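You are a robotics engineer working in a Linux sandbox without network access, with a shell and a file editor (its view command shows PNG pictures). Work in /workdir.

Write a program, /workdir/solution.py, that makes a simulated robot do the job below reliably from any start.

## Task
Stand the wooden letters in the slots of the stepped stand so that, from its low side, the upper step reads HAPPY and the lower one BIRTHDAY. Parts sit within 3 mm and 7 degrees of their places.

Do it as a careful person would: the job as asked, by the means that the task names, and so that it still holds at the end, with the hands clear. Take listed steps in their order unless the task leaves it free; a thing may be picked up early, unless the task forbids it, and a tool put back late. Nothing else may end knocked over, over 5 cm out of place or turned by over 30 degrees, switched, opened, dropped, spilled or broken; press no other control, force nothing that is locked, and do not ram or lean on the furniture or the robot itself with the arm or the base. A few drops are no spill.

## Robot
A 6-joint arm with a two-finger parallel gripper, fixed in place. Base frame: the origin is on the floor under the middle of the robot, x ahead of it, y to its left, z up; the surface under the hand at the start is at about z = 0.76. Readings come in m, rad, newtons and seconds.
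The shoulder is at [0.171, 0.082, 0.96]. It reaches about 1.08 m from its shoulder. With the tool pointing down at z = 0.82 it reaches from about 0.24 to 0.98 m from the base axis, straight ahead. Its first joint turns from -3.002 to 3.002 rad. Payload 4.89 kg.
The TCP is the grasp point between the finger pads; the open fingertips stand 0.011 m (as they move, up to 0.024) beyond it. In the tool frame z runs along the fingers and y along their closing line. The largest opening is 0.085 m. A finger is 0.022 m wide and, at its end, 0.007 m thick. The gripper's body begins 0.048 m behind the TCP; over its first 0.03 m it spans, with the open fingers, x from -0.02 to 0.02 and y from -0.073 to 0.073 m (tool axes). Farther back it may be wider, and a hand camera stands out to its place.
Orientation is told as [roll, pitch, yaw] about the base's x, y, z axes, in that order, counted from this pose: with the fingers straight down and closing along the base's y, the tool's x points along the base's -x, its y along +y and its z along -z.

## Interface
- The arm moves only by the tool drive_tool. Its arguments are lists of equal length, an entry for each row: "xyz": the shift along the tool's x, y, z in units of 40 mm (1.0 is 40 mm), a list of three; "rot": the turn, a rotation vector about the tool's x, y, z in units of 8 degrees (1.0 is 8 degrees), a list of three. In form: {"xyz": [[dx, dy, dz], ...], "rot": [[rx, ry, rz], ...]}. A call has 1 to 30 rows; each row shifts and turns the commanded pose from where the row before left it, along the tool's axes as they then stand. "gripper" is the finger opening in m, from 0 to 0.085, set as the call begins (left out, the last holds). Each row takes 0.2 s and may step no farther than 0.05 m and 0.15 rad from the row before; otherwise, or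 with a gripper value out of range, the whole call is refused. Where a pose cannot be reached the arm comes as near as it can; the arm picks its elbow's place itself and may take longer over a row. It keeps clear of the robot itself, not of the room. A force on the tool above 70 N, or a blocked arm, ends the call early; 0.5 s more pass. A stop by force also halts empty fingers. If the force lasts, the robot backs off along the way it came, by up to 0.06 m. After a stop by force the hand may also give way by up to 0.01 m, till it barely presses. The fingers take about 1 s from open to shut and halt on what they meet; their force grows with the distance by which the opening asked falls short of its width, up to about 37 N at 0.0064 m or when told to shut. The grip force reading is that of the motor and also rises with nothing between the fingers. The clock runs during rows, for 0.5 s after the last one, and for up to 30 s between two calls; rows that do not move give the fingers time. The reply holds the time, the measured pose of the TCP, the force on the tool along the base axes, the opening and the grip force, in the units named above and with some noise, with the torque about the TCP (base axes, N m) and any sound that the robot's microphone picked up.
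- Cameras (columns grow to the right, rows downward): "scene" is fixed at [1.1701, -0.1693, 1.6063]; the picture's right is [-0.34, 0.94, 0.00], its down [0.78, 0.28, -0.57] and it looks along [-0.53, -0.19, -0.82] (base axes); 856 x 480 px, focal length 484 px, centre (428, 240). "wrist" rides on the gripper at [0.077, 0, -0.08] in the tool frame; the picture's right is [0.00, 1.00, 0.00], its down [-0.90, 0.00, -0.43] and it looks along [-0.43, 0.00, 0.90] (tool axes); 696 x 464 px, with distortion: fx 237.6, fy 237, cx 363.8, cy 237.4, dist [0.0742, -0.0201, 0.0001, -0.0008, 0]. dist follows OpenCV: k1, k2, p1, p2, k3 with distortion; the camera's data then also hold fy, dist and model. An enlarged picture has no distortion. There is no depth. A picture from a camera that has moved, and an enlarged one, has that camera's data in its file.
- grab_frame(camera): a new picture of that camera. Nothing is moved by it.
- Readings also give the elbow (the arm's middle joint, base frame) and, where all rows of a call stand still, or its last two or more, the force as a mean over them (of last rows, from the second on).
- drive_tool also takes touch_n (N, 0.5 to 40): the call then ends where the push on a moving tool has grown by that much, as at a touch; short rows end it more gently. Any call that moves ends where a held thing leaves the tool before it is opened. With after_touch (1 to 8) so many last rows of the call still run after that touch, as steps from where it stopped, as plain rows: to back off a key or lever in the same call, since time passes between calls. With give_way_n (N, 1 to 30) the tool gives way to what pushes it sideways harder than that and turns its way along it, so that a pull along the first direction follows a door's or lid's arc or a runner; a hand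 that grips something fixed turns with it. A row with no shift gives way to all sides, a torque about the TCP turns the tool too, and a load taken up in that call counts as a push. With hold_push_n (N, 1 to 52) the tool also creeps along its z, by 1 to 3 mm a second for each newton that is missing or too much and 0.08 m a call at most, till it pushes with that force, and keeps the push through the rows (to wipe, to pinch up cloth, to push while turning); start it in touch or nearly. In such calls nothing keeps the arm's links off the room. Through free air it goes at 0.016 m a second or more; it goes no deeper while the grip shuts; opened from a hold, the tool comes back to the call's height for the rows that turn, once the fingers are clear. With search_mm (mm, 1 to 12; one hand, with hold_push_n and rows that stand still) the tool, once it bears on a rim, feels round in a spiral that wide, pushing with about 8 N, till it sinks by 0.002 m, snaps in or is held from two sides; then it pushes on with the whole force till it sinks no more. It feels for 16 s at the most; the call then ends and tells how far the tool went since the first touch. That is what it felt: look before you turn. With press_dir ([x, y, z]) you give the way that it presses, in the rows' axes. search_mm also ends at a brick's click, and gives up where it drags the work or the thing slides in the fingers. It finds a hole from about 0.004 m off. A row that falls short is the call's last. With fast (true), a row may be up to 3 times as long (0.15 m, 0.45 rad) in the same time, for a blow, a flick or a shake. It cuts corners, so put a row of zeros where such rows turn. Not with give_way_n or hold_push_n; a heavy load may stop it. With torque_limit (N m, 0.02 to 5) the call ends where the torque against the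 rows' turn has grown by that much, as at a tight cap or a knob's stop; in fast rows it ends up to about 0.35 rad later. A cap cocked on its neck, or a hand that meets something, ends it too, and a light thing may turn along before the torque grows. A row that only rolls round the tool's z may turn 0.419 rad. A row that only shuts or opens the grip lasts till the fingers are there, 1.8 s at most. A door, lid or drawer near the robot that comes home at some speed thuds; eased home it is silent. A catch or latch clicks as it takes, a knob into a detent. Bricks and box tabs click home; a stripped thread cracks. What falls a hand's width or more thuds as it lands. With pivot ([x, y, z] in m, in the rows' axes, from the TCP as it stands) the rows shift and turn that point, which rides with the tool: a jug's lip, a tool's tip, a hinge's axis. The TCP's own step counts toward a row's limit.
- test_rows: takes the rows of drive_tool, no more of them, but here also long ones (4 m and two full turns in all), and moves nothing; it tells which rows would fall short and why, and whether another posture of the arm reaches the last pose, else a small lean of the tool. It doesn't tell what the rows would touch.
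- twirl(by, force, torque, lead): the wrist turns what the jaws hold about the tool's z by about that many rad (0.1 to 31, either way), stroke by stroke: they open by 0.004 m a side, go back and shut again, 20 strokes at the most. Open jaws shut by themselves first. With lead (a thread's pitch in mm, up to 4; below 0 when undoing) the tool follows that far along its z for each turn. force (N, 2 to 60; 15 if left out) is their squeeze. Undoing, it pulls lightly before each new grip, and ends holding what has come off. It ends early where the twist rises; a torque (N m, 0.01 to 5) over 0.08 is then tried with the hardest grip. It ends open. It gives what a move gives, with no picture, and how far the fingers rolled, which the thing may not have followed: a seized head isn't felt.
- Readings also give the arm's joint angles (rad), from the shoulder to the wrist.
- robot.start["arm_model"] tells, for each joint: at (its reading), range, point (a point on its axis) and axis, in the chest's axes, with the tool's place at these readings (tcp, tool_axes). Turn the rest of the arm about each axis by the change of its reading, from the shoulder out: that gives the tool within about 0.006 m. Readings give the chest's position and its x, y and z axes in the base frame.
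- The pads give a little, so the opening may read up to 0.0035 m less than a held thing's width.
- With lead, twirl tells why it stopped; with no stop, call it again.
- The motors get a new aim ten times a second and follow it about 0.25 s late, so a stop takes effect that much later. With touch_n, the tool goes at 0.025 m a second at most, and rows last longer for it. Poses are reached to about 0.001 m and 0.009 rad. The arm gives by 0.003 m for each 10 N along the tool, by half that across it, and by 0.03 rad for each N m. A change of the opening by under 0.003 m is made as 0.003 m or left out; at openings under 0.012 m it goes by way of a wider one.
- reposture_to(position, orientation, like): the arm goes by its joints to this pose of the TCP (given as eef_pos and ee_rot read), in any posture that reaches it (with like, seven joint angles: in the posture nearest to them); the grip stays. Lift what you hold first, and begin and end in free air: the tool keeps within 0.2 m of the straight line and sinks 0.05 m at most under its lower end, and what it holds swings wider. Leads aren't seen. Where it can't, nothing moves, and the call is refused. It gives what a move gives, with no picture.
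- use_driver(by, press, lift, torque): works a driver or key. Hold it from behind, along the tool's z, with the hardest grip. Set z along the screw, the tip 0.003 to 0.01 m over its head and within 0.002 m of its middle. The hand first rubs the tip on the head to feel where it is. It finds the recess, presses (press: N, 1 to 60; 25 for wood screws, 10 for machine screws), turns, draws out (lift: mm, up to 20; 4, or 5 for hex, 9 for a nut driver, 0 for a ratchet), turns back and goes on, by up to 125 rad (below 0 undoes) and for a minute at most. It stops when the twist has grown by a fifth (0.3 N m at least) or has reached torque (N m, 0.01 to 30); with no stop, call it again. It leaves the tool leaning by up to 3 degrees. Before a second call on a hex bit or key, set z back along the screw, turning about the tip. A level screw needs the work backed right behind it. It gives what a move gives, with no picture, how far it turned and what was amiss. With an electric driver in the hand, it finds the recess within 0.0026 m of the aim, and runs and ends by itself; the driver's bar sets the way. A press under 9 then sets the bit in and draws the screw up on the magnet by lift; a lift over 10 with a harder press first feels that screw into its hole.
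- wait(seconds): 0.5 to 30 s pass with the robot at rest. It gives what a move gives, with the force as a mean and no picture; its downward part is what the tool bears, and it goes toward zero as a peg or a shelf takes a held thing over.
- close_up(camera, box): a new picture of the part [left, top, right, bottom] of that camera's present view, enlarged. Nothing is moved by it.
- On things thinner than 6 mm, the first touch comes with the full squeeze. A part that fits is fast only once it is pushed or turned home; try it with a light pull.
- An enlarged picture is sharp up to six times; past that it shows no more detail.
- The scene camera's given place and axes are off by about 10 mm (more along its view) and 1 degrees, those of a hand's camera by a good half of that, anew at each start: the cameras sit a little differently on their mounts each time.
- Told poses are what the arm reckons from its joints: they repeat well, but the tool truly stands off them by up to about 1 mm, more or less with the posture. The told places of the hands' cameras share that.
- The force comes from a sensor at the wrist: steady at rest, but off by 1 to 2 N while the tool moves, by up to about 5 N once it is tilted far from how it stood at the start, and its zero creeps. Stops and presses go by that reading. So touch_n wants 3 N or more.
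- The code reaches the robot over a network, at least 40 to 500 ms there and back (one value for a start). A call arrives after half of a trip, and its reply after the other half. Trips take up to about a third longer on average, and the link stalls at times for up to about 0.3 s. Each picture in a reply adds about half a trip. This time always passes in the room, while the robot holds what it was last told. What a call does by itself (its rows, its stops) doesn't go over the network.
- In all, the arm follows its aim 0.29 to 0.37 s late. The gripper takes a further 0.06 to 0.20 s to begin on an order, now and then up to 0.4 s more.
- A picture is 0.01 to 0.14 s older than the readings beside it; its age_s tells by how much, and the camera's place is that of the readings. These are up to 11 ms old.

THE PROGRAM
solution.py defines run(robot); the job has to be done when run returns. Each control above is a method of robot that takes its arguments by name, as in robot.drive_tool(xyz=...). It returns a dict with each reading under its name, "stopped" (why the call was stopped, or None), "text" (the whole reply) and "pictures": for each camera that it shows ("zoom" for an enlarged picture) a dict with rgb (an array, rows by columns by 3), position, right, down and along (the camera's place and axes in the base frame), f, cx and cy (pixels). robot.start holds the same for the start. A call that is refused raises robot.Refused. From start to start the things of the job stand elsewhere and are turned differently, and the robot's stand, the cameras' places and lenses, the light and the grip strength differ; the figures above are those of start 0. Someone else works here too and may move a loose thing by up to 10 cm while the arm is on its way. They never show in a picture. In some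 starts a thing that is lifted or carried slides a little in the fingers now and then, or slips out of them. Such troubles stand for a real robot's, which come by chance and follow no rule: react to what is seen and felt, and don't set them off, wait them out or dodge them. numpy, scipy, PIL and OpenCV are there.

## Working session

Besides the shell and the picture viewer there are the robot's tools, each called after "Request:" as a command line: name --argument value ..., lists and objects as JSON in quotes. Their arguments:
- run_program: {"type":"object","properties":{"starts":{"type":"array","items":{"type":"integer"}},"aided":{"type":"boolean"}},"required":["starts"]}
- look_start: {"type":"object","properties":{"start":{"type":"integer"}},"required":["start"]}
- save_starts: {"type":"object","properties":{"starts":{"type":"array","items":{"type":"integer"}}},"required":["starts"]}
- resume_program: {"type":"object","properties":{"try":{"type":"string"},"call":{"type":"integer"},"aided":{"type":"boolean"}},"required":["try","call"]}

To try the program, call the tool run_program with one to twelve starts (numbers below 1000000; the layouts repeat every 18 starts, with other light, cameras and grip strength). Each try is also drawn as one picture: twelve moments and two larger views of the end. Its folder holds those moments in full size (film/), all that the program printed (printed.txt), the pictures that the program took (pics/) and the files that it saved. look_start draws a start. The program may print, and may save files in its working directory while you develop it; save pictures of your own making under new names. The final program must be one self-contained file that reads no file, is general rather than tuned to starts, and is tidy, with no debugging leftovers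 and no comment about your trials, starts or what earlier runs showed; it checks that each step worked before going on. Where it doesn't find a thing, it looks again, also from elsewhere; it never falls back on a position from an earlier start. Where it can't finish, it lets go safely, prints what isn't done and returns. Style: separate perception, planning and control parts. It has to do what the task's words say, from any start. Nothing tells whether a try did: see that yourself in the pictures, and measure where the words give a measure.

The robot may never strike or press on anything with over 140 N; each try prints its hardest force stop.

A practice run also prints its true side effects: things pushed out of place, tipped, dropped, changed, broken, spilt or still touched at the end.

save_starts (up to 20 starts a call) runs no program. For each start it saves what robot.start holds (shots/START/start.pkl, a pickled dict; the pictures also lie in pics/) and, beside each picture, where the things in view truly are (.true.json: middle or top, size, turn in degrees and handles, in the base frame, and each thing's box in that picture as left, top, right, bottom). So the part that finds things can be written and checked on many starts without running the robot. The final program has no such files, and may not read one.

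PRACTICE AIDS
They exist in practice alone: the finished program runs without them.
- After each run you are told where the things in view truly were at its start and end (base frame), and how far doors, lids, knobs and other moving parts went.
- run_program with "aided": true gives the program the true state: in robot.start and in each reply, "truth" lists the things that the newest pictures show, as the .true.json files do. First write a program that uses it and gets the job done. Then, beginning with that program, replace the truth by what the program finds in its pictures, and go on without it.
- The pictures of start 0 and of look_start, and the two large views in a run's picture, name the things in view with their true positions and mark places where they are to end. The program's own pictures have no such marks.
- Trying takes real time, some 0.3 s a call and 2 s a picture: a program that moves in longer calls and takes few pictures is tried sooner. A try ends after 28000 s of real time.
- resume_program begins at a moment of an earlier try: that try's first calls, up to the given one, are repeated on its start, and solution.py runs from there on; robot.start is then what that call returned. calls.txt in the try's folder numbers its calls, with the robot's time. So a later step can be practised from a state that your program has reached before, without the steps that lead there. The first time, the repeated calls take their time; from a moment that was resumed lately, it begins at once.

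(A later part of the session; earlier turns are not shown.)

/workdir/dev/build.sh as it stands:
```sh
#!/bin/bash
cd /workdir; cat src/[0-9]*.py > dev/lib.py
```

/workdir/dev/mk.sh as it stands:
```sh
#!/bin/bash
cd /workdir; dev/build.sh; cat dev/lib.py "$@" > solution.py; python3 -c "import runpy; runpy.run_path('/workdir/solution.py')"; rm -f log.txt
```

```bash
cd /workdir; cat src/80_job.py
```

```text
# ======================================================================================
# The job
# ======================================================================================

class Scout:
    """Moves the hand's camera about to build the world and keep it true."""
    HEIGHT = TABLE_Z + 0.35
    # The overview poses: bearing (degrees) and distance from the base, both counted from a centre's, and outward lean.
    TOUR = [(48, -0.22, 0), (16, -0.22, 0), (-16, -0.22, 0), (-48, -0.22, 0),
            (-38, -0.02, 10), (-13, -0.02, 10), (13, -0.02, 10), (38, -0.02, 10)]

    def __init__(self, arm, camera):
        self.arm, self.camera = arm, camera
        self.world = self.planner = None

    def polar(self, point):
        """A point's bearing from the arm's base, and its distance as far as that suits an overview."""
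        x, y, _ = point - self.arm.kinematics.base
        return np.array([np.arctan2(y, x), np.clip(np.hypot(x, y), 0.66, 0.76)])

    def travel(self, goal):
        """Takes the empty hand to a pose. Until the table is mapped, it keeps high above it."""
        if self.planner:
            stations = self.planner.route(self.arm.pose, goal, self.arm.opening)
        else:
            stations = [raised(self.arm.pose, max(0, self.HEIGHT - 0.03 - self.arm.pose[2, 3])), goal]
        if stations is None:
            raise Setback("there is no clear way for the hand")
        self.arm.move(*stations)

    def visit(self, viewpoint):
        """Goes to a viewpoint. Returns False if it has to be left out."""
        try:
            self.travel(viewpoint)
        except Setback as setback:
            print(f"A viewpoint is left out: {setback}.")
            return False
        return True

    def fly_to(self, bearing, distance, lean=0.0, roll=0.0):
        """Goes to a viewpoint high over the table. Returns False if it cannot be reached."""
        outward = np.array([np.cos(bearing), np.sin(bearing), 0])
        axes = turn(np.cross(outward, UP) * lean) @ turn(UP * (bearing + roll)) @ TOOL_DOWN
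        goal = make_pose(axes, self.arm.kinematics.base * (1, 1, 0) + outward * distance + UP * self.HEIGHT)
        return self.arm.kinematics.reaches(goal) and self.visit(goal)

    def tour(self, bearing, distance):
        views = []
        for aside, outward, lean in self.TOUR:
            if self.fly_to(bearing + aside * DEG, distance + outward, lean * DEG):
                views += self.camera.panorama()
        return views

    def survey(self):
        """Finds the stand, calibrates the hand's camera on it, and finds the letters and all that is in the way."""
        rough = find_stand([View(self.arm.robot.start["pictures"]["scene"], Mount())], least=0.35)
        leads = [(rough, 0), (rough, 8), (self.arm.pose, 0), (self.arm.pose, -45), (self.arm.pose, 45)]
        for ahead in [self.polar(pose[:3, 3]) + (aside * DEG, 0) for pose, aside in leads if pose is not None]:
            views = self.tour(*ahead)
            guess = find_stand(views[::3][1:] + views[:1])
            if guess is None:
                continue
            bearing, distance = self.polar(guess[:3, 3])
            if abs(bearing - ahead[0]) > 15 * DEG:
                views = self.tour(bearing, distance)
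            for roll, lean in ((90, 0), (145, 20), (-90, 20), (-150, 0)):
                if self.fly_to(bearing, distance - 0.003 * lean, lean * DEG, roll * DEG):
                    views.append(self.camera.close_on(guess[:3, 3], 0.4))
            telling = [view for view in views if view.shows(apply(guess, STAND.points)).mean() > 0.4]
            stand = calibrate(telling, guess)
            if np.mean([edge_support(STAND, stand, [view]) > 0.55 for view in telling]) > 0.85:
                break
        else:
            raise Setback("the stand was not found")
        self.camera.mount.table_rgb = table_colour(telling, stand)
        self.world = World(stand)
        find_missing(self.world, views, table_area(stand[:3, 3], 0.7, 5 * MM), [standing_sightings])
        map_table(views, self.world)
        for letter in self.world.loose():
            if not in_the_open(letter.pose[:3, 3], self.world):
                self.world.lose(letter)
        self.planner = Planner(self.world, self.arm.kinematics)

    def track_stand(self, views):
        """Follows small shifts of the stand. Returns False if it is in view but not where it was."""
        if len(edge_matches(STAND, self.world.stand, views, self.world.letter_boxes())) < 40:
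            return True
        support, pose = follow_stand(views, self.world)
        if support > 0.5:
            self.world.move_stand(pose)
        return support > 0.5

    def update(self, views, centre, reach):
        """Brings the world in line with fresh views, and looks for lost letters within reach of a centre."""
        world = self.world
        clearest = sorted(views, key=lambda view: -view.shows(apply(world.stand, STAND.points)).mean())[:4]
        if not self.track_stand(clearest) and (guess := find_moved_stand(clearest, world)) is not None:
            world.move_stand(guess)
            self.track_stand(clearest)
        for letter in list(world.letters):
            chosen = best_views(views, letter.middle, near(world.boxes(letter), letter.middle))
            chosen = [view for view in chosen if view.scale_at(letter.middle) > 600]
            if len(chosen) > 1:
                score, letter.pose = recheck_letter(letter, chosen, world)
                world.note_seat(letter)
                if score < LIKELY:
                    world.lose(letter)
        area = table_area(np.r_[centre[:2], world.table_z], reach, 5 * MM)
        find_missing(world, views, area, [seated_sightings, standing_sightings, fallen_sightings])

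    def look_round(self, point):
        """Looks closely, and from all sides, at the table round a point."""
        centre, views = np.r_[point[:2], self.world.table_z + 0.03], []
        for pose in self.planner.viewpoints(centre, self.camera.in_tool, 0.32, 4):
            if self.visit(pose):
                views += [self.camera.wide(), self.camera.close_on(centre, 0.3)]
        self.update(views, centre, 0.3)

    def look_everywhere(self, aside, outward):
        centre = self.world.stand[:3, 3]
        views = self.tour(*self.polar(centre) + (aside * DEG, outward))
        self.update(views, centre, 0.7)
        if not self.world.lost and all(letter.confirmed for letter in self.world.letters):
            map_table(views, self.world)


class Handler:
    """Takes up, carries and puts down one letter at a time, and checks each step."""
    SEATED = 3 * MM

    def __init__(self, scout):
        self.scout, self.arm, self.camera = scout, scout.arm, scout.camera
        self.world, self.planner = scout.world, scout.planner
        self.held = self.grip = self.span = None

    def transfer(self, move):
        self.pick(move)
        if move.slot:
            self.insert(move.slot, move.target)
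        else:
            self.set_down(move.target)

    def sight(self, letter):
        """Takes a close look at a letter under the hand and corrects its pose."""
        score, pose = refine_letter(letter, self.camera.close_on(letter.middle, 0.1), self.world.boxes(letter))
        if score < max(0.55 - 0.1 * letter.poor_sights, 0.35):
            letter.poor_sights += 1
            raise Setback(f"the {letter.glyph} is not where it should be")
        letter.pose = pose

    def pick(self, move):
        letter, grasp = move.letter, move.grasp
        self.arm.grip(move.opening)
        self.scout.travel(self.planner.above(letter.pose @ grasp.tool, Planner.HOVER))
        self.sight(letter)
        tool = letter.pose @ grasp.tool
        letter.balks.append(tool[:3, 2])
        if self.planner.room_at(tool, grasp.span, move.opening, letter) < 0:
            raise Setback(f"there is no room to take the {letter.glyph}")
        self.arm.move(self.planner.above(tool, Planner.HOVER - 10 * MM), within=1.5 * MM)
        if self.arm.feel_towards(tool, 4 * MM):
            raise Setback(f"the fingers met something on the way to the {letter.glyph}")
        self.arm.grip(0)
        if abs(self.arm.opening - grasp.span) > 4 * MM:
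            self.arm.grip(move.opening)
            raise Setback(f"the fingers did not close on the {letter.glyph} as planned")
        # The pads centre and square the letter; along them it stays where it was.
        off = inverse(tool) @ self.arm.pose
        along_pads = make_pose(turn(turn_vector(off[:3, :3]) * (0, 1, 0)), off[:3, 3] * (1, 0, 1))
        self.held, self.span, self.grip = letter, grasp.span, inverse(grasp.tool @ along_pads)
        letter.slot, letter.poor_sights, letter.balks = None, 0, []
        self.look_at_held(unit(np.cross(tool[:3, 1], UP)), (-12, 12), least=0)

    def check_hold(self):
        self.held.pose = self.arm.pose @ self.grip
        if self.arm.opening < 5 * MM:
            raise Setback(f"the {self.held.glyph} has slipped out of the fingers")

    def look_at_held(self, direction=None, distances_mm=(0, 16), least=1.5 * MM):
        """Finds how far the letter has slid between the pads: downwards, unless another direction is given."""
        self.check_hold()
        letter, across = self.held, self.arm.pose[:3, 1]
        direction = unit(across * across[2] - UP) if direction is None else direction
        view = self.camera.close_on(letter.middle, 0.085)
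        score, pose = refine_along(letter, direction, distances_mm, view, self.world.boxes(letter))
        if score > 0.35 and pose_gap(pose, letter.pose)[0] > least:
            letter.pose, self.grip = pose, inverse(self.arm.pose) @ pose

    def height_over(self, target):
        self.check_hold()
        return self.held.pose[2, 3] - target[2, 3]

    def carry(self, target):
        """Lifts the held letter and brings it over its target."""
        goal = raised(target @ inverse(self.grip), Planner.HOVER)
        stations = self.planner.route(self.arm.pose, goal, self.span, self.held, self.grip)
        if stations is None:
            raise Setback(f"there is no clear way for the {self.held.glyph}")
        self.arm.move(*stations[:-1], stride=0.03)
        self.look_at_held()

    def line_up(self, target, height):
        """Brings the held letter straight over its target and feels its way down to a height above it."""
        tool = target @ inverse(self.grip)
        if self.planner.gap([tool], hand_solid(round(self.span, 3)), self.held) < 0:
            raise Setback(f"the {self.held.glyph} sits too badly in the fingers")
        over = raised(tool, max(height, self.arm.pose[2, 3] - tool[2, 3]))
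        if np.greater(pose_gap(self.arm.pose, over), (2.5 * MM, DEG)).any():
            self.arm.move(over, stride=0.02, within=2 * MM)
        self.arm.feel_towards(raised(tool, height), 4 * MM)
        self.check_hold()

    def lower_onto(self, target):
        """Goes straight down till the held letter meets something. Returns how far it then is above its target."""
        self.arm.feel_towards(raised(self.arm.pose, -max(self.height_over(target), 0) - 2 * MM), 2 * MM)
        return self.height_over(target)

    def enter(self, seat):
        """Lowers the held letter into its slot. Returns False if it stays on the rim."""
        self.line_up(seat, SLOT_DEPTH + 5 * MM)
        for _ in range(3):
            if not self.arm.shift_by((seat - self.arm.pose @ self.grip)[:3, 3] * (1, 1, 0)):
                break
        stuck = self.lower_onto(seat) > self.SEATED
        if stuck:
            self.look_at_held()
        for radius in (MM, 2 * MM, 2 * MM):
            if stuck and self.height_over(seat) < SLOT_DEPTH + 1.5 * MM:
                self.arm.wiggle_down(radius)
                stuck = self.lower_onto(seat) > self.SEATED
        return not stuck

    def release(self):
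        self.check_hold()
        self.arm.grip(self.arm.opening + Planner.RELEASE)
        self.held = None
        self.arm.move(self.planner.above(self.arm.pose, Planner.HOVER), stride=0.015)

    def insert(self, slot, target):
        letter, in_stand = self.held, inverse(self.world.stand) @ target

        def sight_seat():
            view = self.camera.close_on(slot.seat(self.world.stand)[:3, 3] + UP * SLOT_DEPTH, 0.2)
            if not self.scout.track_stand([view]):
                raise Setback("the stand is not where it was")
            return self.world.stand @ in_stand, view

        for _ in range(3):
            self.carry(self.world.stand @ in_stand)
            if self.enter(sight_seat()[0]):
                break
        else:
            raise Setback(f"the {letter.glyph} does not go into its slot")
        self.release()
        letter.pose, view = sight_seat()
        score, letter.pose = refine_along(letter, UP, (0, 14), view, self.world.boxes(letter))
        self.world.note_seat(letter)
        if score < 0.4 or letter.slot is not slot:
            raise Setback(f"the {letter.glyph} does not seem to sit in its slot")

    def set_down(self, target):
        letter = self.held
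        letter.parkings += 1
        self.carry(target)
        self.line_up(target, 12 * MM)
        if self.lower_onto(raised(target, -2 * MM)) > 5 * MM:
            self.look_at_held()
        if self.height_over(target) > 8 * MM:
            raise Setback(f"the {letter.glyph} met something above the table")
        self.release()
        letter.pose = target
        self.sight(letter)

    def free_hand(self):
        """Sets down whatever is still held, and lifts the hand clear."""
        if self.held is not None:
            self.arm.grip(0)
            try:
                self.check_hold()
                move = self.planner.onto_table(self.held, [(0, Grasp(inverse(self.grip), self.span, 0), self.span)])
                if move:
                    self.set_down(move.target)
            except Setback as setback:
                print(f"Setback: {setback}.")
        if self.held is not None:
            if self.arm.opening > 5 * MM:
                self.arm.feel_towards(raised(self.arm.pose, self.world.table_z + 0.03 - self.arm.pose[2, 3]), 3 * MM)
            self.arm.grip(self.span + Planner.RELEASE)
            self.world.lose(self.held)
            self.held = None
        self.arm.move(*self.planner.way_up(self.arm.pose, self.world.table_z + 0.2, False), stride=0.02)


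class Job:
    """Works through the letters, and starts afresh from what it sees whenever a step goes wrong."""
    MAX_STEPS = 80
    SEARCHES = [(8, -0.06), (-8, 0.04), (25, -0.03), (-25, 0.0)]

    def __init__(self, robot):
        self.arm = Arm(robot)
        self.scout = Scout(self.arm, HandCamera(self.arm))
        self.handler = self.trouble_at = None
        self.searches, self.inspected = 0, True

    def work(self):
        self.scout.survey()
        self.handler = Handler(self.scout)
        for _ in range(self.MAX_STEPS):
            try:
                if not (self.look_again() or self.move_next()):
                    return
            except Setback as setback:
                print(f"Setback: {setback}.")
                self.trouble_at = self.arm.pose[:3, 3]

    def look_again(self):
        """Clears up the most pressing doubt about where the letters are. Returns False if there is none."""
        world = self.scout.world
        doubtful = [letter for letter in world.letters if not letter.confirmed]
        if self.trouble_at is not None:
            self.handler.free_hand()
            self.scout.look_round(self.trouble_at)
            self.trouble_at = None
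        elif doubtful:
            doubtful[0].confirmed = True
            self.scout.look_round(doubtful[0].middle)
        elif world.lost and self.searches < len(self.SEARCHES):
            self.searches += 1
            self.scout.look_everywhere(*self.SEARCHES[self.searches - 1])
        else:
            self.searches *= bool(world.lost)
            return False
        return True

    def move_next(self):
        """Moves one letter, or inspects the stand when one of its steps is done. Returns False at the end."""
        world, move = self.scout.world, self.scout.planner.next_move()
        upper_begun = any(letter.slot and letter.slot.upper for letter in world.letters)
        if not self.inspected and (move is None or (move.slot and move.slot.upper and not upper_begun)):
            self.inspected = True
            for letter in world.loose() if move is None else []:
                letter.confirmed = False
            self.scout.look_round(world.stand[:3, 3])
        elif move is None:
            return False
        else:
            self.inspected = False
            try:
                self.handler.transfer(move)
            except Setback:
                move.letter.setbacks += 1
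                raise
        return True

    def finish(self):
        """Leaves the hand empty and clear, and tells what is not done."""
        if self.handler:
            try:
                self.handler.free_hand()
            except (Setback, self.arm.robot.Refused) as reason:
                print(f"The hand could not be lifted clear: {reason}.")
        undone = self.scout.world.open_slots() if self.handler else SLOTS
        for slot in undone:
            print(f"Not done: the {slot.glyph} on the {'upper' if slot.upper else 'lower'} step.")
        if not undone:
            print("The stand reads HAPPY BIRTHDAY.")


def run(robot):
    job = Job(robot)
    try:
        job.work()
    except (Setback, robot.Refused) as reason:
        print(f"Stopped: {reason}.")
    job.finish()
```

```bash
cd /workdir; cat src/55_plan.py src/70_arm.py
```

```text
@dataclass(eq=False)
class Grasp:
    """The tool's pose in a letter's frame, and the width between the pads there."""
    tool: np.ndarray
    span: float
    cost: float

    @property
    def by_faces(self):
        return self.span == THICKNESS

    def bite(self, shape):
        """The area over which the worse of the two pads touches the letter."""
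        x, y, z = apply(inverse(self.tool), shape.body).T
        between = (abs(x) < PAD_HALF_WIDTH) & (z < fingertip_reach(self.span))
        return min(np.sum(between & (side * y > self.span / 2 - 1.5 * MM)) for side in (-1, 1)) * (2 * MM) ** 2


# Heights (mm) at which a letter can be taken by its narrow sides, and its width there; the foot is one more.
SIDE_HOLDS = {"H": [(48, 35)], "A": [], "P": [(46, 35)], "Y": [(58, 34.6)], "B": [(30, 35), (48.5, 33)],
              "I": [(57, 24.8)], "R": [(46, 35)], "T": [(57, 35)], "D": [(42, 35)]}
FOOT_HOLD = (7, 35)


@lru_cache
def grasps_of(glyph):
    """All ways to hold a letter: by its faces, ends or sides, leaning about the closing line, either way round."""
    grasps = []

    def add(closing, along, tip, span, cost, least_bite=0.0):
        for y in (closing, -closing):
            axes = np.column_stack([np.cross(y, along), y, along])
            grasp = Grasp(make_pose(axes, tip - along * fingertip_reach(span)), span, cost)
            if grasp.bite(SHAPES[glyph]) >= least_bite:
                grasps.append(grasp)

    def add_lying(closing, down, depth, lean, anchor, span, cost):
        """For a letter that rests on the side that faces down: as deep as the table allows, or less in tight spots."""
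        along = turn(closing * lean) @ down
        free = depth - anchor @ down - 3 * MM - PAD_HALF_WIDTH * abs(np.sin(lean))
        for back in (0, 1, 2):
            tip = anchor + along * (min(free / np.cos(lean), 12 * MM) - back * 9 * MM)
            add(closing, along, tip, span, cost + 2 * back, least_bite=(30 + 15 * back) * MM ** 2)

    x, y = np.eye(3)[:2]
    for lean in np.array([0, 10, -10, 20, -20, 30, -30, 40, -40, 50, -50, 60, -60]) * DEG:
        along = x * np.sin(lean) - UP * np.cos(lean)
        add(y, along, UP * 46 * MM + along * 14 * MM, THICKNESS, abs(lean))
        add(y, along, UP * 48 * MM + along * 5 * MM, THICKNESS, abs(lean) + 1)
    for (down, depth), lean in product(SHAPES[glyph].rests, np.array([0, 25, -25, 42, -42, 57, -57]) * DEG):
        for height in np.array([40, 26, 9]) * MM if not down[1] and down[2] > -0.5 else []:
            add_lying(y, down, depth, lean, UP * height, THICKNESS, 3 + 20 * abs(height - 26 * MM))
    for down, lean in product((x, -x, y, -y), np.array([0, 20, -20, 40, -40]) * DEG):
        add_lying(UP, down, abs(down) @ LETTER_BOX.half, lean, LETTER_MIDDLE, HEIGHT, 3 + abs(lean))
    holds = np.array(SIDE_HOLDS[glyph] + [FOOT_HOLD]) * MM
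    for (height, span), lean in product(holds, np.arange(-150, 151, 15) * DEG):
        along = y * np.sin(lean) - UP * np.cos(lean)
        if abs(lean) < 50 * DEG and height > FOOT:
            add(x, along, UP * height + along * 9 * MM, span, 1 + abs(lean))
        if abs(lean) > 20 * DEG or glyph == "A":
            # The leading corner of the pads stays just short of the face that a lying letter rests on.
            corner = y * np.sign(lean) * (THICKNESS / 2 - 2.5 * MM) + UP * height
            across = np.cross(x, along)
            tip = corner - across * np.sign(round(across[1] * lean, 6)) * PAD_HALF_WIDTH
            tip[2] = max(tip[2], 3 * MM + PAD_HALF_WIDTH * abs(np.sin(lean))) if along[2] < 0 else tip[2]
            add(x, along, tip, span, 1.5 + abs(abs(lean) - 45 * DEG) + (height < FOOT))
    return grasps


def lying_poses(shape):
    """The poses in which a letter lies on a face or a side, with its middle over the origin."""
    poses = []
    for normal, depth in shape.rests:
        if abs(normal[2]) < 0.5:
            rotation = turn(unit(np.cross(normal, -UP)) * np.arccos(-normal[2]))
            poses.append(make_pose(rotation, rotation @ LETTER_MIDDLE * (-1, -1, 0) + UP * depth))
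    return poses


class Solid:
    """Boxes that ride with the tool."""

    def __init__(self, boxes):
        self.centres, self.axes, self.halves = stacked(boxes)
        self.skin = np.vstack([box.skin(16 * MM) for box in boxes])

    def at(self, pose):
        return apply(pose, self.centres), self.axes @ pose[:3, :3].T, self.halves


@lru_cache
def hand_solid(opening):
    return Solid(finger_boxes(opening) + HAND_BODY + CAMERA_BODY)


@dataclass
class Move:
    """One transfer of a letter: to a slot, or, with no slot, to a free place on the table."""
    letter: Letter
    grasp: Grasp
    opening: float
    target: np.ndarray
    slot: Slot
    cost: float


class Planner:
    """Chooses which letter goes where, how it is held, and the ways there."""
    HOVER = 65 * MM
    PLAY, RELEASE = 16 * MM, 8 * MM
    LINK_RADIUS, NEARBY = 0.065, 0.18
    MAX_PARKINGS = 6
    LEVELS = TABLE_Z + np.array([0.125, 0.15, 0.175, 0.2, 0.24, 0.29, 0.35])

    def __init__(self, world, kinematics):
        self.world, self.kinematics = world, kinematics

    def gap(self, poses, solid, without=None):
        """The least room that a solid and the arm have at these tool poses; -1 if one is out of reach."""
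        postures = [self.kinematics.solve(pose) for pose in poses]
        if any(posture is None for posture in postures):
            return -1.0
        boxes, least = stacked(self.world.boxes(without)), 0.03
        for pose, (_, _, links) in zip(poses, postures):
            skin = apply(pose, solid.skin)
            least = min(least, box_gap(solid.at(pose), boxes), skin[:, 2].min() - self.world.table_z + 3 * MM,
                        self.world.clutter.query(skin, distance_upper_bound=0.04)[0].min() - 4 * MM,
                        self.world.clutter.query(links, distance_upper_bound=0.1)[0].min() - self.LINK_RADIUS,
                        links[:, 2].min() - self.world.table_z - 0.1 - self.LINK_RADIUS / 2)
            if least < 0:
                break
        return least

    def room_at(self, tool, span, opening, letter):
        """The room that the hand has on its way to and from a pose, both open and closed on the letter."""
        if tool[2, 2] > -np.cos(62 * DEG) or abs(tool[2, 1]) > 0.8:
            return -1.0
        way = [self.above(tool, height) for height in (0, 15 * MM, 40 * MM, self.HOVER + 10 * MM)]
        room = self.gap(way, hand_solid(opening), letter) if self.kinematics.reaches(way[0], way[-1]) else -1.0
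        return room if room < 0 else min(room, self.gap(way[:2], hand_solid(span), letter))

    @staticmethod
    def above(tool, height):
        """A pose over the tool's, on the steepest line that runs along the pads."""
        return shifted(tool, unit(UP - tool[:3, 1] * tool[2, 1]) * height)

    @staticmethod
    def tightness(room):
        return np.inf if room < 1.5 * MM else 6 * MM / room

    def picks(self, letter, grasps):
        """Those of the grasps that can take a letter where it is: cost, grasp and the opening to come down with."""
        found = []
        for grasp in grasps:
            tool = letter.pose @ grasp.tool
            for play, price in ((self.PLAY, 0), (self.RELEASE, 1)):
                cost = self.tightness(self.room_at(tool, grasp.span, grasp.span + play, letter))
                if cost < np.inf:
                    price += 2 * (1 + tool[2, 2]) + 4 * sum(tool[:3, 2] @ balk > 0.95 for balk in letter.balks)
                    found.append((cost + price + grasp.cost, grasp, grasp.span + play))
                if cost < 1:
                    break
        return sorted(found, key=lambda pick: pick[0])

    def best_placing(self, letter, picks, targets):
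        """The cheapest move that joins one of the picks to one of the (slot, pose) targets."""
        best = None
        for cost, grasp, opening in picks:
            if best is not None and cost > best.cost:
                break
            for slot, target in targets:
                room = self.room_at(target @ grasp.tool, grasp.span, grasp.span + self.RELEASE, letter)
                total = cost + self.tightness(room)
                if total < np.inf:
                    rolls = [self.kinematics.solve(pose @ grasp.tool) for pose in (letter.pose, target)]
                    total += 0.1 * abs(rolls[0][1] - rolls[1][1]) if rolls[0] else 0
                if total < (best.cost if best else np.inf):
                    best = Move(letter, grasp, opening, target, slot, total)
        return best

    def into_slot(self, letter, slots, from_anywhere=False):
        """The best move of a letter into one of these slots: from where it is, or if it could be taken in any way."""
        others = [other.box for other in self.world.loose() if other is not letter]
        targets = [(slot, seat) for slot, seat in self.world.seats(letter.glyph, slots) if not others or box_gap(
            stacked([LETTER_BOX.placed(raised(seat, h)) for h in (0, HEIGHT)]), stacked(others)) > 3 * MM]
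        grasps = [grasp for grasp in grasps_of(letter.glyph) if grasp.by_faces and grasp.cost < 3]
        picks = [(grasp.cost, grasp, 0) for grasp in grasps] if from_anywhere else self.picks(letter, grasps)
        return self.best_placing(letter, picks, targets)

    def free_places(self, letter, shunned):
        """Open spots on the table within easy reach and away from the shunned points, the best first."""
        ticks = np.arange(-0.9, 0.9, 0.025)
        spots = np.stack(np.meshgrid(ticks, ticks), -1).reshape(-1, 2)
        spots = spots[abs(np.linalg.norm(spots, axis=1) - 0.66) < 0.2] + self.kinematics.base[:2]
        for point in shunned:
            spots = spots[np.linalg.norm(spots - point[:2], axis=1) > self.NEARBY]
        to_edge = np.array([cv2.pointPolygonTest(self.world.outline, tuple(spot), True) for spot in spots])
        spots, to_edge = spots[to_edge > 0.05], to_edge[to_edge > 0.05]
        low = np.column_stack([spots, np.full(len(spots), self.world.table_z + 0.02)])
        things = cKDTree(np.vstack([box.skin(15 * MM) for box in self.world.boxes(letter)]))
        room = np.minimum(things.query(low)[0], self.world.clutter.query(low)[0] - 0.02)
        way = np.linalg.norm(low - letter.middle, axis=1) + np.linalg.norm(low - self.world.stand[:3, 3], axis=1)
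        order = np.argsort(0.1 * way - np.minimum(room, 0.1) - 0.5 * np.minimum(to_edge, 0.1))
        chosen = []
        for spot in spots[order[room[order] > 0.04]]:
            if all(np.linalg.norm(spot - other) > 0.045 for other in chosen):
                chosen.append(spot)
        return chosen[:12]

    def onto_table(self, letter, picks, shunned=()):
        """A move that stands a letter where it can be taken by its faces, or lays it so that it can be stood up."""
        grasps, places = grasps_of(letter.glyph), self.free_places(letter, shunned)
        ways = [([np.eye(4)], [grasp for grasp in grasps if grasp.by_faces and grasp.cost == 0])]
        if not letter.upright:
            ways.append((lying_poses(letter.shape), [grasp for grasp in grasps if grasp.tool[2, 2] < -0.55]))
        for (rests, next_grasps), spot in product(ways, places):
            poses = [flat_pose(*spot, self.world.table_z, yaw * DEG) @ rest
                     for yaw in range(0, 360, 30) for rest in rests]
            targets = [(None, pose) for pose in poses if self.is_handy(letter, pose, next_grasps)]
            if move := self.best_placing(letter, picks, targets):
                return move
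        return None

    def is_handy(self, letter, pose, grasps):
        """Whether one of the grasps could take the letter at this pose with ease."""
        return any(self.room_at(pose @ grasp.tool, grasp.span, grasp.span + self.PLAY, letter) > 4 * MM
                   for grasp in grasps)

    def park(self, letter, grasps=None, shunned=()):
        """A move of a letter from where it is to a free place, unless it has been set down too often."""
        picks = self.picks(letter, grasps or grasps_of(letter.glyph)) if letter.parkings < self.MAX_PARKINGS else []
        return self.onto_table(letter, picks, shunned) if picks else None

    def without(self, letters):
        """A planner for the table as it would be without these letters."""
        kept = [letter for letter in self.world.letters if letter not in letters]
        return Planner(replace(self.world, letters=kept), self.kinematics)

    def make_room(self, letter, places, is_enough):
        """A move that takes away one of the fewest letters near the places that must go to leave the letter room."""
        def distance(other):
            return min(np.linalg.norm(other.middle - place) for place in places)

        in_the_way = [other for other in self.world.letters if other is not letter and distance(other) < self.NEARBY
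                      and self.picks(other, grasps_of(other.glyph))]
        if not in_the_way or not is_enough(self.without(in_the_way)):
            return None
        for other in sorted(in_the_way, key=lambda other: (other.slot is None, -distance(other))):
            fewer = [one for one in in_the_way if one is not other]
            in_the_way = fewer if is_enough(self.without(fewer)) else in_the_way
        return next(filter(None, (self.park(other, shunned=places) for other in in_the_way)), None)

    def set_aside(self, letter):
        """A move that brings a letter into the open or, if it cannot be taken, one that makes room for that."""
        if move := self.park(letter):
            return move
        grasps = [grasp for _, grasp, _ in self.without(self.world.letters).picks(letter, grasps_of(letter.glyph))]
        return self.make_room(letter, [letter.middle], lambda planner: grasps and planner.park(letter, grasps))

    def detour(self, letter, slots):
        """A move that helps a letter on which cannot go straight into one of these slots."""
        def lets_in(planner):
            return planner.into_slot(letter, slots, from_anywhere=True)

        if not letter.upright or lets_in(self):
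            return self.set_aside(letter)
        places = [apply(seat, LETTER_MIDDLE) for _, seat in self.world.seats(letter.glyph, slots)]
        return self.make_room(letter, places, lets_in)

    def next_move(self):
        """Clears what has fallen by the stand while there is room to do so, then fills the lower and the upper step."""
        loose, by_stand = self.world.loose(), self.world.stand_boxes()[0].grown(np.array([0.06, 0.06, 0.2]))
        for letter in loose:
            if not letter.upright and letter.setbacks < 4 and by_stand.holds(letter.middle):
                if move := self.into_slot(letter, self.world.open_slots()) or self.set_aside(letter):
                    return move
        for upper in (False, True):
            slots = [slot for slot in self.world.open_slots() if slot.upper == upper]
            wanted = [letter for letter in loose if any(slot.glyph == letter.glyph for slot in slots)]
            if moves := [move for letter in wanted if (move := self.into_slot(letter, slots))]:
                return min(moves, key=lambda move: move.cost + 2 * move.letter.setbacks)
            for letter in sorted(wanted, key=lambda one: 3 * one.upright + one.parkings + one.setbacks):
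                if move := self.detour(letter, slots):
                    return move
        return None

    def way_up(self, pose, level, draw_in):
        """Stations from a pose up to a level. Where the arm is too short, or if asked, they draw in towards it."""
        climb = [raised(pose, h) for h in np.linspace(0, max(0.0, level - pose[2, 3]), 12)]
        reached = [station for station in climb if self.kinematics.reaches(station)] or [pose]
        outward = (pose[:3, 3] - self.kinematics.base) * (1, 1, 0)
        if np.linalg.norm(outward) < 0.75 or (len(reached) == len(climb) and not draw_in):
            return [climb[-1]]
        return [reached[-1], shifted(climb[-1], unit(outward) * 0.7 - outward)]

    def route(self, start, goal, opening, held=None, grip=None):
        """The lowest clear way between two tool poses: straight up, across, and straight down; None if there is none.
        A held letter comes with its pose in the tool frame."""
        solids = [hand_solid(round(opening, 3))] + ([Solid([LETTER_BOX.placed(grip)])] if held else [])
        best, most = None, 2 * MM
        for draw_in, level in product((False, True), self.LEVELS):
            stations = self.way_up(start, level, draw_in) + self.way_up(goal, level, draw_in)[::-1]
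            poses = stations[:1] + [pose for a, b in zip(stations, stations[1:])
                                    for pose in self.kinematics.line(a, b, 0.02)]
            room = min(self.gap(poses, solid, held) for solid in solids)
            if room > most + MM:
                best, most = stations + [goal], room
            if room > 14 * MM:
                break
        return best

    def viewpoints(self, target, camera_in_tool, distance, count):
        """Clear tool poses from which the hand's camera sees a point at a slant, from sides as different as can be."""
        outward = unit((target - self.kinematics.base) * (1, 1, 0))
        found = []
        for azimuth in np.arange(0, 360, 30) * DEG:
            back = turn(UP * azimuth) @ unit(UP - 0.7 * outward)
            for tilt, roll in product(np.array([0, 20, 40]) * DEG, np.array([0, 45, -45, 90, -90, 135, -135]) * DEG):
                axes = turn(np.cross(outward, UP) * tilt) @ turn(UP * (np.arctan2(*outward[1::-1]) + roll)) @ TOOL_DOWN
                tool = make_pose(axes, target + back * distance - axes @ camera_in_tool[:3, 3])
                x, y, z = apply(inverse(tool @ camera_in_tool), target)
                if (abs(x) < 0.8 * z and -0.55 * z < y < 0 and tool[2, 3] > self.world.table_z + 0.17
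                        and self.kinematics.reaches(tool) and self.gap([tool], hand_solid(MAX_OPENING)) > 0.02):
                    found.append(tool)
                    break
        return [found[i] for i in sorted({round(k * len(found) / count) % len(found) for k in range(count) if found})]


# ======================================================================================
# Control
# ======================================================================================

class Setback(Exception):
    """A step did not go as planned."""


class Arm:
    """Moves the tool and works the fingers, and checks where they got to."""
    ROW_SHIFT, ROW_TURN, MAX_ROWS, TOUCH_N = 0.04, 8 * DEG, 30, 5

    def __init__(self, robot):
        self.robot, self.reading = robot, robot.start
        self.kinematics = Kinematics(robot.start)

    @property
    def pose(self):
        rotation = Rotation.from_euler("xyz", self.reading["ee_rot"]).as_matrix()
        return make_pose(rotation @ TOOL_DOWN, self.reading["eef_pos"])

    @property
    def opening(self):
        return float(np.clip(self.reading["grip_width"], 0, MAX_OPENING))

    def drive(self, poses, **options):
        """Runs through the poses from where the tool stands. Returns why it stopped early, or None."""
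        steps = [inverse(a) @ b for a, b in zip([self.pose] + poses, poses)]
        for first in range(0, len(steps), self.MAX_ROWS):
            rows = steps[first:first + self.MAX_ROWS]
            self.reading = self.robot.drive_tool(
                xyz=[(row[:3, 3] / self.ROW_SHIFT).tolist() for row in rows],
                rot=[(turn_vector(row[:3, :3]) / self.ROW_TURN).tolist() for row in rows], **options)
            if self.reading["stopped"]:
                return self.reading["stopped"]
        return None

    def move(self, *stations, stride=0.04, within=8 * MM):
        """Goes in straight lines through the stations and ends at the last one."""
        goal = stations[-1]
        for _ in range(3):
            poses = [self.pose]
            for station in stations:
                poses += self.kinematics.line(poses[-1], station, stride) + [station] * 2
            stop = self.drive(poses[1:])
            if stop:
                raise Setback(f"the arm {stop.split(';')[0]}")
            distance, angle = pose_gap(self.pose, goal)
            if distance < within and angle < 0.01 + 3 * within:
                return
            stations = [goal]
        if distance > within + 2 * MM or angle > 0.04:
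            raise Setback("the arm did not get to where it was sent")

    def feel_towards(self, goal, stride):
        """Creeps to the goal and stops at a touch. Returns why it stopped early, or None."""
        return self.drive(self.kinematics.line(self.pose, goal, stride), touch_n=self.TOUCH_N)

    def shift_by(self, offset):
        """A small correction. The arm makes no steps under a millimetre, so it goes by whole ones."""
        steps = np.trunc(offset / MM + 0.45 * np.sign(offset))
        if steps.any():
            self.drive([shifted(self.pose, steps * MM)] * 2)
        return steps.any()

    def grip(self, opening):
        self.drive([self.pose] * 3, gripper=float(min(opening, MAX_OPENING)))

    def wiggle_down(self, radius):
        """Presses down lightly and goes once round a small square, so that what is held finds its way in."""
        square = [(0, 0), (1, 0), (1, 1), (0, 1), (-1, 1), (-1, 0), (-1, -1), (0, -1), (1, -1), (1, 0), (0, 0)]
        self.drive([shifted(self.pose, np.r_[corner, 0] * radius) for corner in square],
                   hold_push_n=self.TOUCH_N, press_dir=(-UP @ self.pose[:3, :3]).tolist())


class HandCamera:
    """Takes views with the camera on the wrist."""

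    def __init__(self, arm):
        self.arm, self.mount = arm, Mount()
        self.lens = arm.robot.start["pictures"]["wrist"]
        self.size = np.array(np.shape(self.lens["rgb"])[1::-1])
        self.in_tool = inverse(arm.pose) @ told_camera(self.lens)

    def crop(self, centre, zoom):
        half = self.size / 2 / zoom
        centre = np.clip(centre, half, self.size - half)
        box = [int(round(edge)) for edge in (*(centre - half), *(centre + half))]
        picture = self.arm.robot.close_up(camera="wrist", box=box)["pictures"]["zoom"]
        hand = finger_boxes(self.arm.opening + 7 * MM) + HAND_BODY[:1]
        return View(picture, self.mount, [box.grown(3 * MM).placed(self.arm.pose) for box in hand])

    def wide(self):
        return self.crop(self.size / 2, 1)

    def panorama(self):
        """The whole view, and enlarged halves of its part above the fingers."""
        return [self.wide()] + [self.crop(self.size * (side, 0.3), 2) for side in (0.27, 0.75)]

    def close_on(self, point, span):
        """A view of a point that takes in about this span from top to bottom."""
        local = apply(inverse(self.arm.pose @ self.in_tool @ self.mount.offset), point)
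        ray = local[:2] / max(local[2], 0.01)
        k1, k2 = self.lens.get("dist", (0, 0))[:2]
        bulge = 1 + k1 * min(ray @ ray, 2) + k2 * min(ray @ ray, 2) ** 2
        zoom = self.size[1] / (self.lens["f"] * span / max(local[2], 0.01))
        return self.crop(ray * bulge * self.lens["f"] + (self.lens["cx"], self.lens["cy"]), np.clip(zoom, 1, 6))
```

```bash
cd /workdir; dev/mk.sh; wc -l solution.py; awk 'length>120' solution.py | wc -l; grep -n "open(\|np.load\|np.save\|imwrite\|imread\|truth\|pickle" solution.py | head; tail -12 solution.py; python3 -m pyflakes solution.py 2>&1 | head
```

```text
2035 solution.py
0
896:def in_the_open(area, world):
933:    contrast = colour_contrast(glyph, views, area, (0.022, 0.038, 0.054), world).mean(0) * in_the_open(area, world)
1027:    contrast *= in_the_open(area, world) & within_table(area, world) & (by_stand | (heights < 0.05)[:, None, None])
1740:            if not in_the_open(letter.pose[:3, 3], self.world):
            print(f"Not done: the {slot.glyph} on the {'upper' if slot.upper else 'lower'} step.")
        if not undone:
            print("The stand reads HAPPY BIRTHDAY.")


def run(robot):
    job = Job(robot)
    try:
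        job.work()
    except (Setback, robot.Refused) as reason:
        print(f"Stopped: {reason}.")
    job.finish()
python3.13: No module named pyflakes
```

```bash
cd /workdir; tail -50 runs/025_start115/log.txt | cut -c1-200; cat dev/t3.py; ls runs/025_start115
```

```text
1888   lower -0.4 -0.2 -0.1 -0.4 | -0.0 -0.0 -0.1
1892   stand 0.83 -0.1 -0.1 -0.0 | 0.0 0.0 -0.0
1892   along 14 P 0.92 0.0 -0.2 -0.6 | 0.0 -0.0 0.0
1892 MOVE Y park 35 tilt 30 cost 3.4 [ 1.022 -0.066  0.768] real 2185
1931   sight Y 0.83 0.1 0.1 -0.4 | 0.0 0.1 -0.0
1939   along 12 Y 0.77 0.4 0.0 0.1 | -0.0 0.0 -0.0
1946   along 16 Y 0.68 -0.4 0.4 2.7 | 0.0 0.0 -0.0
1953   lower 3.6 -0.1 -0.3 3.6 | -0.0 -0.0 0.1
1957   sight Y 0.74 -0.7 0.1 -0.0 | -0.0 -0.0 0.1
1957 MOVE Y slot 15 tilt 10 cost 1.1 [0.811 0.05  0.791] real 2228
1966   sight Y 0.86 0.3 -0.8 -0.0 | -0.0 -0.0 -0.1
1973   along 12 Y 0.71 0.0 -0.4 -0.0 | -0.0 -0.0 -0.0
1980   along 16 Y 0.77 -0.1 0.2 -0.3 | -0.0 0.0 0.0
1980   stand 0.8 0.4 0.1 0.0 | 0.0 0.0 0.0
1988   lower 9.4 -0.6 -0.2 9.4 | -0.1 0.1 0.1
1988   along 16 Y 0.75 -0.0 0.3 0.3 | -0.0 -0.0 0.0
1992   WIGGLE 1.0
1994   lower -0.2 -0.5 0.2 -0.2 | -0.1 0.1 -0.0
1998   stand 0.77 -0.1 0.1 0.0 | 0.0 0.0 0.0
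1998   along 14 Y 0.8 -0.1 0.2 0.4 | 0.0 0.0 0.0
1998 MOVE A park 15 tilt 42 cost 5.2 [ 0.911 -0.052  0.773] real 2319
2037   sight A 0.89 -0.0 0.1 0.1 | -0.1 0.0 0.0
2045   along 12 A 0.18 1.2 0.0 4.7 | -0.0 -0.0 0.0
2054   along 16 A 0.75 -0.2 -0.3 1.4 | 0.0 0.0 -0.0
2063   lower 2.1 0.3 0.3 2.1 | 0.0 -0.0 0.0
2067   sight A 0.87 -0.9 0.0 0.0 | 0.0 -0.0 0.1
2067 MOVE A slot 15 tilt 10 cost 1.0 [ 0.91  -0.026  0.791] real 2368
2079   sight A 0.86 1.5 0.1 -0.0 | 0.0 -0.0 0.2
2087   along 12 A 0.67 -0.2 -0.2 -0.0 | 0.0 -0.0 -0.0
2092   along 16 A 0.81 0.0 0.2 -0.3 | 0.0 -0.0 0.0
2092   stand 0.79 -0.5 -0.0 0.0 | 0.0 0.0 0.1
2105   lower -0.3 0.1 -0.7 -0.3 | -0.1 -0.0 -0.1
2109   stand 0.75 0.1 -0.1 0.0 | 0.0 0.0 -0.1
2109   along 14 A 0.93 0.1 -0.2 -0.6 | 0.0 0.0 -0.0
2109 NO MOVE [('P', [30, 114, 7], 90, 90)] real 2456
2168   stand 0.62 0.3 0.3 -0.0 | 0.0 0.0 0.1
2168    seated []
2168    standi []
2168    fallen []
2168 LOOKED 8 T87 P88 R87 H77 B83 H78(0.4 -0.2 -0.2 | 0.0 0.5 -179.7) A89(0.2 -0.0 -0.1 | 0.0 0.0 -179.7) D84 missing ['I'] [('P', [30, 114, 7], 90, 90)]
2168 TRUTH differs [('I', [186.0, -853.0, -753.0], 9000)]
2196   stand 0.62 -0.2 -0.3 0.0 | 0.0 0.0 0.1
2196    seated []
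2196    standi []
2196    fallen []
2196 LOOKED 8 T79 P83 R82 Y79 H79 B80 H81 A86 D87 P76 Y82 missing ['I'] [('P', [30, 114, 7], 90, 90)]
2196 TRUTH differs [('I', [185.0, -853.0, -753.0], 9000)]
2196 NO MOVE [('P', [30, 114, 7], 90, 90)] real 2576
2228 >> Not done: the I on the lower step.
2228 >> Not done: the P on the upper step.
import sys; sys.path.insert(0,'/workdir/dev')
from lib import *
import pickle,time
d=np.load(sys.argv[1],allow_pickle=True).item()
w=World(d['stand'],clutter=cKDTree(d['clutter']),outline=d['outline'])
for g,p in d['letters']: w.add(Letter(g,p))
import glob
st=pickle.load(open(glob.glob('/workdir/shots/*/start.pkl')[0],'rb'))
P=Planner(w,Kinematics(st))
for _ in range(8):
    t=time.time(); m=P.next_move()
    if not m: break
    print(round(time.time()-t,1),m.letter.glyph,m.slot and 'slot',round(m.cost,1),m.grasp.span,np.round(m.grasp.tool[:3,2],2),np.round(m.target[:3,2:].T,2).tolist())
    m.letter.pose=m.target; m.letter.parkings+=1; w.note_seat(m.letter)
print([l.glyph for l in w.loose()])
calls.txt
film
film.png
log.txt
pics
printed.txt
solution.py
world2109.npy
world2196.npy
```

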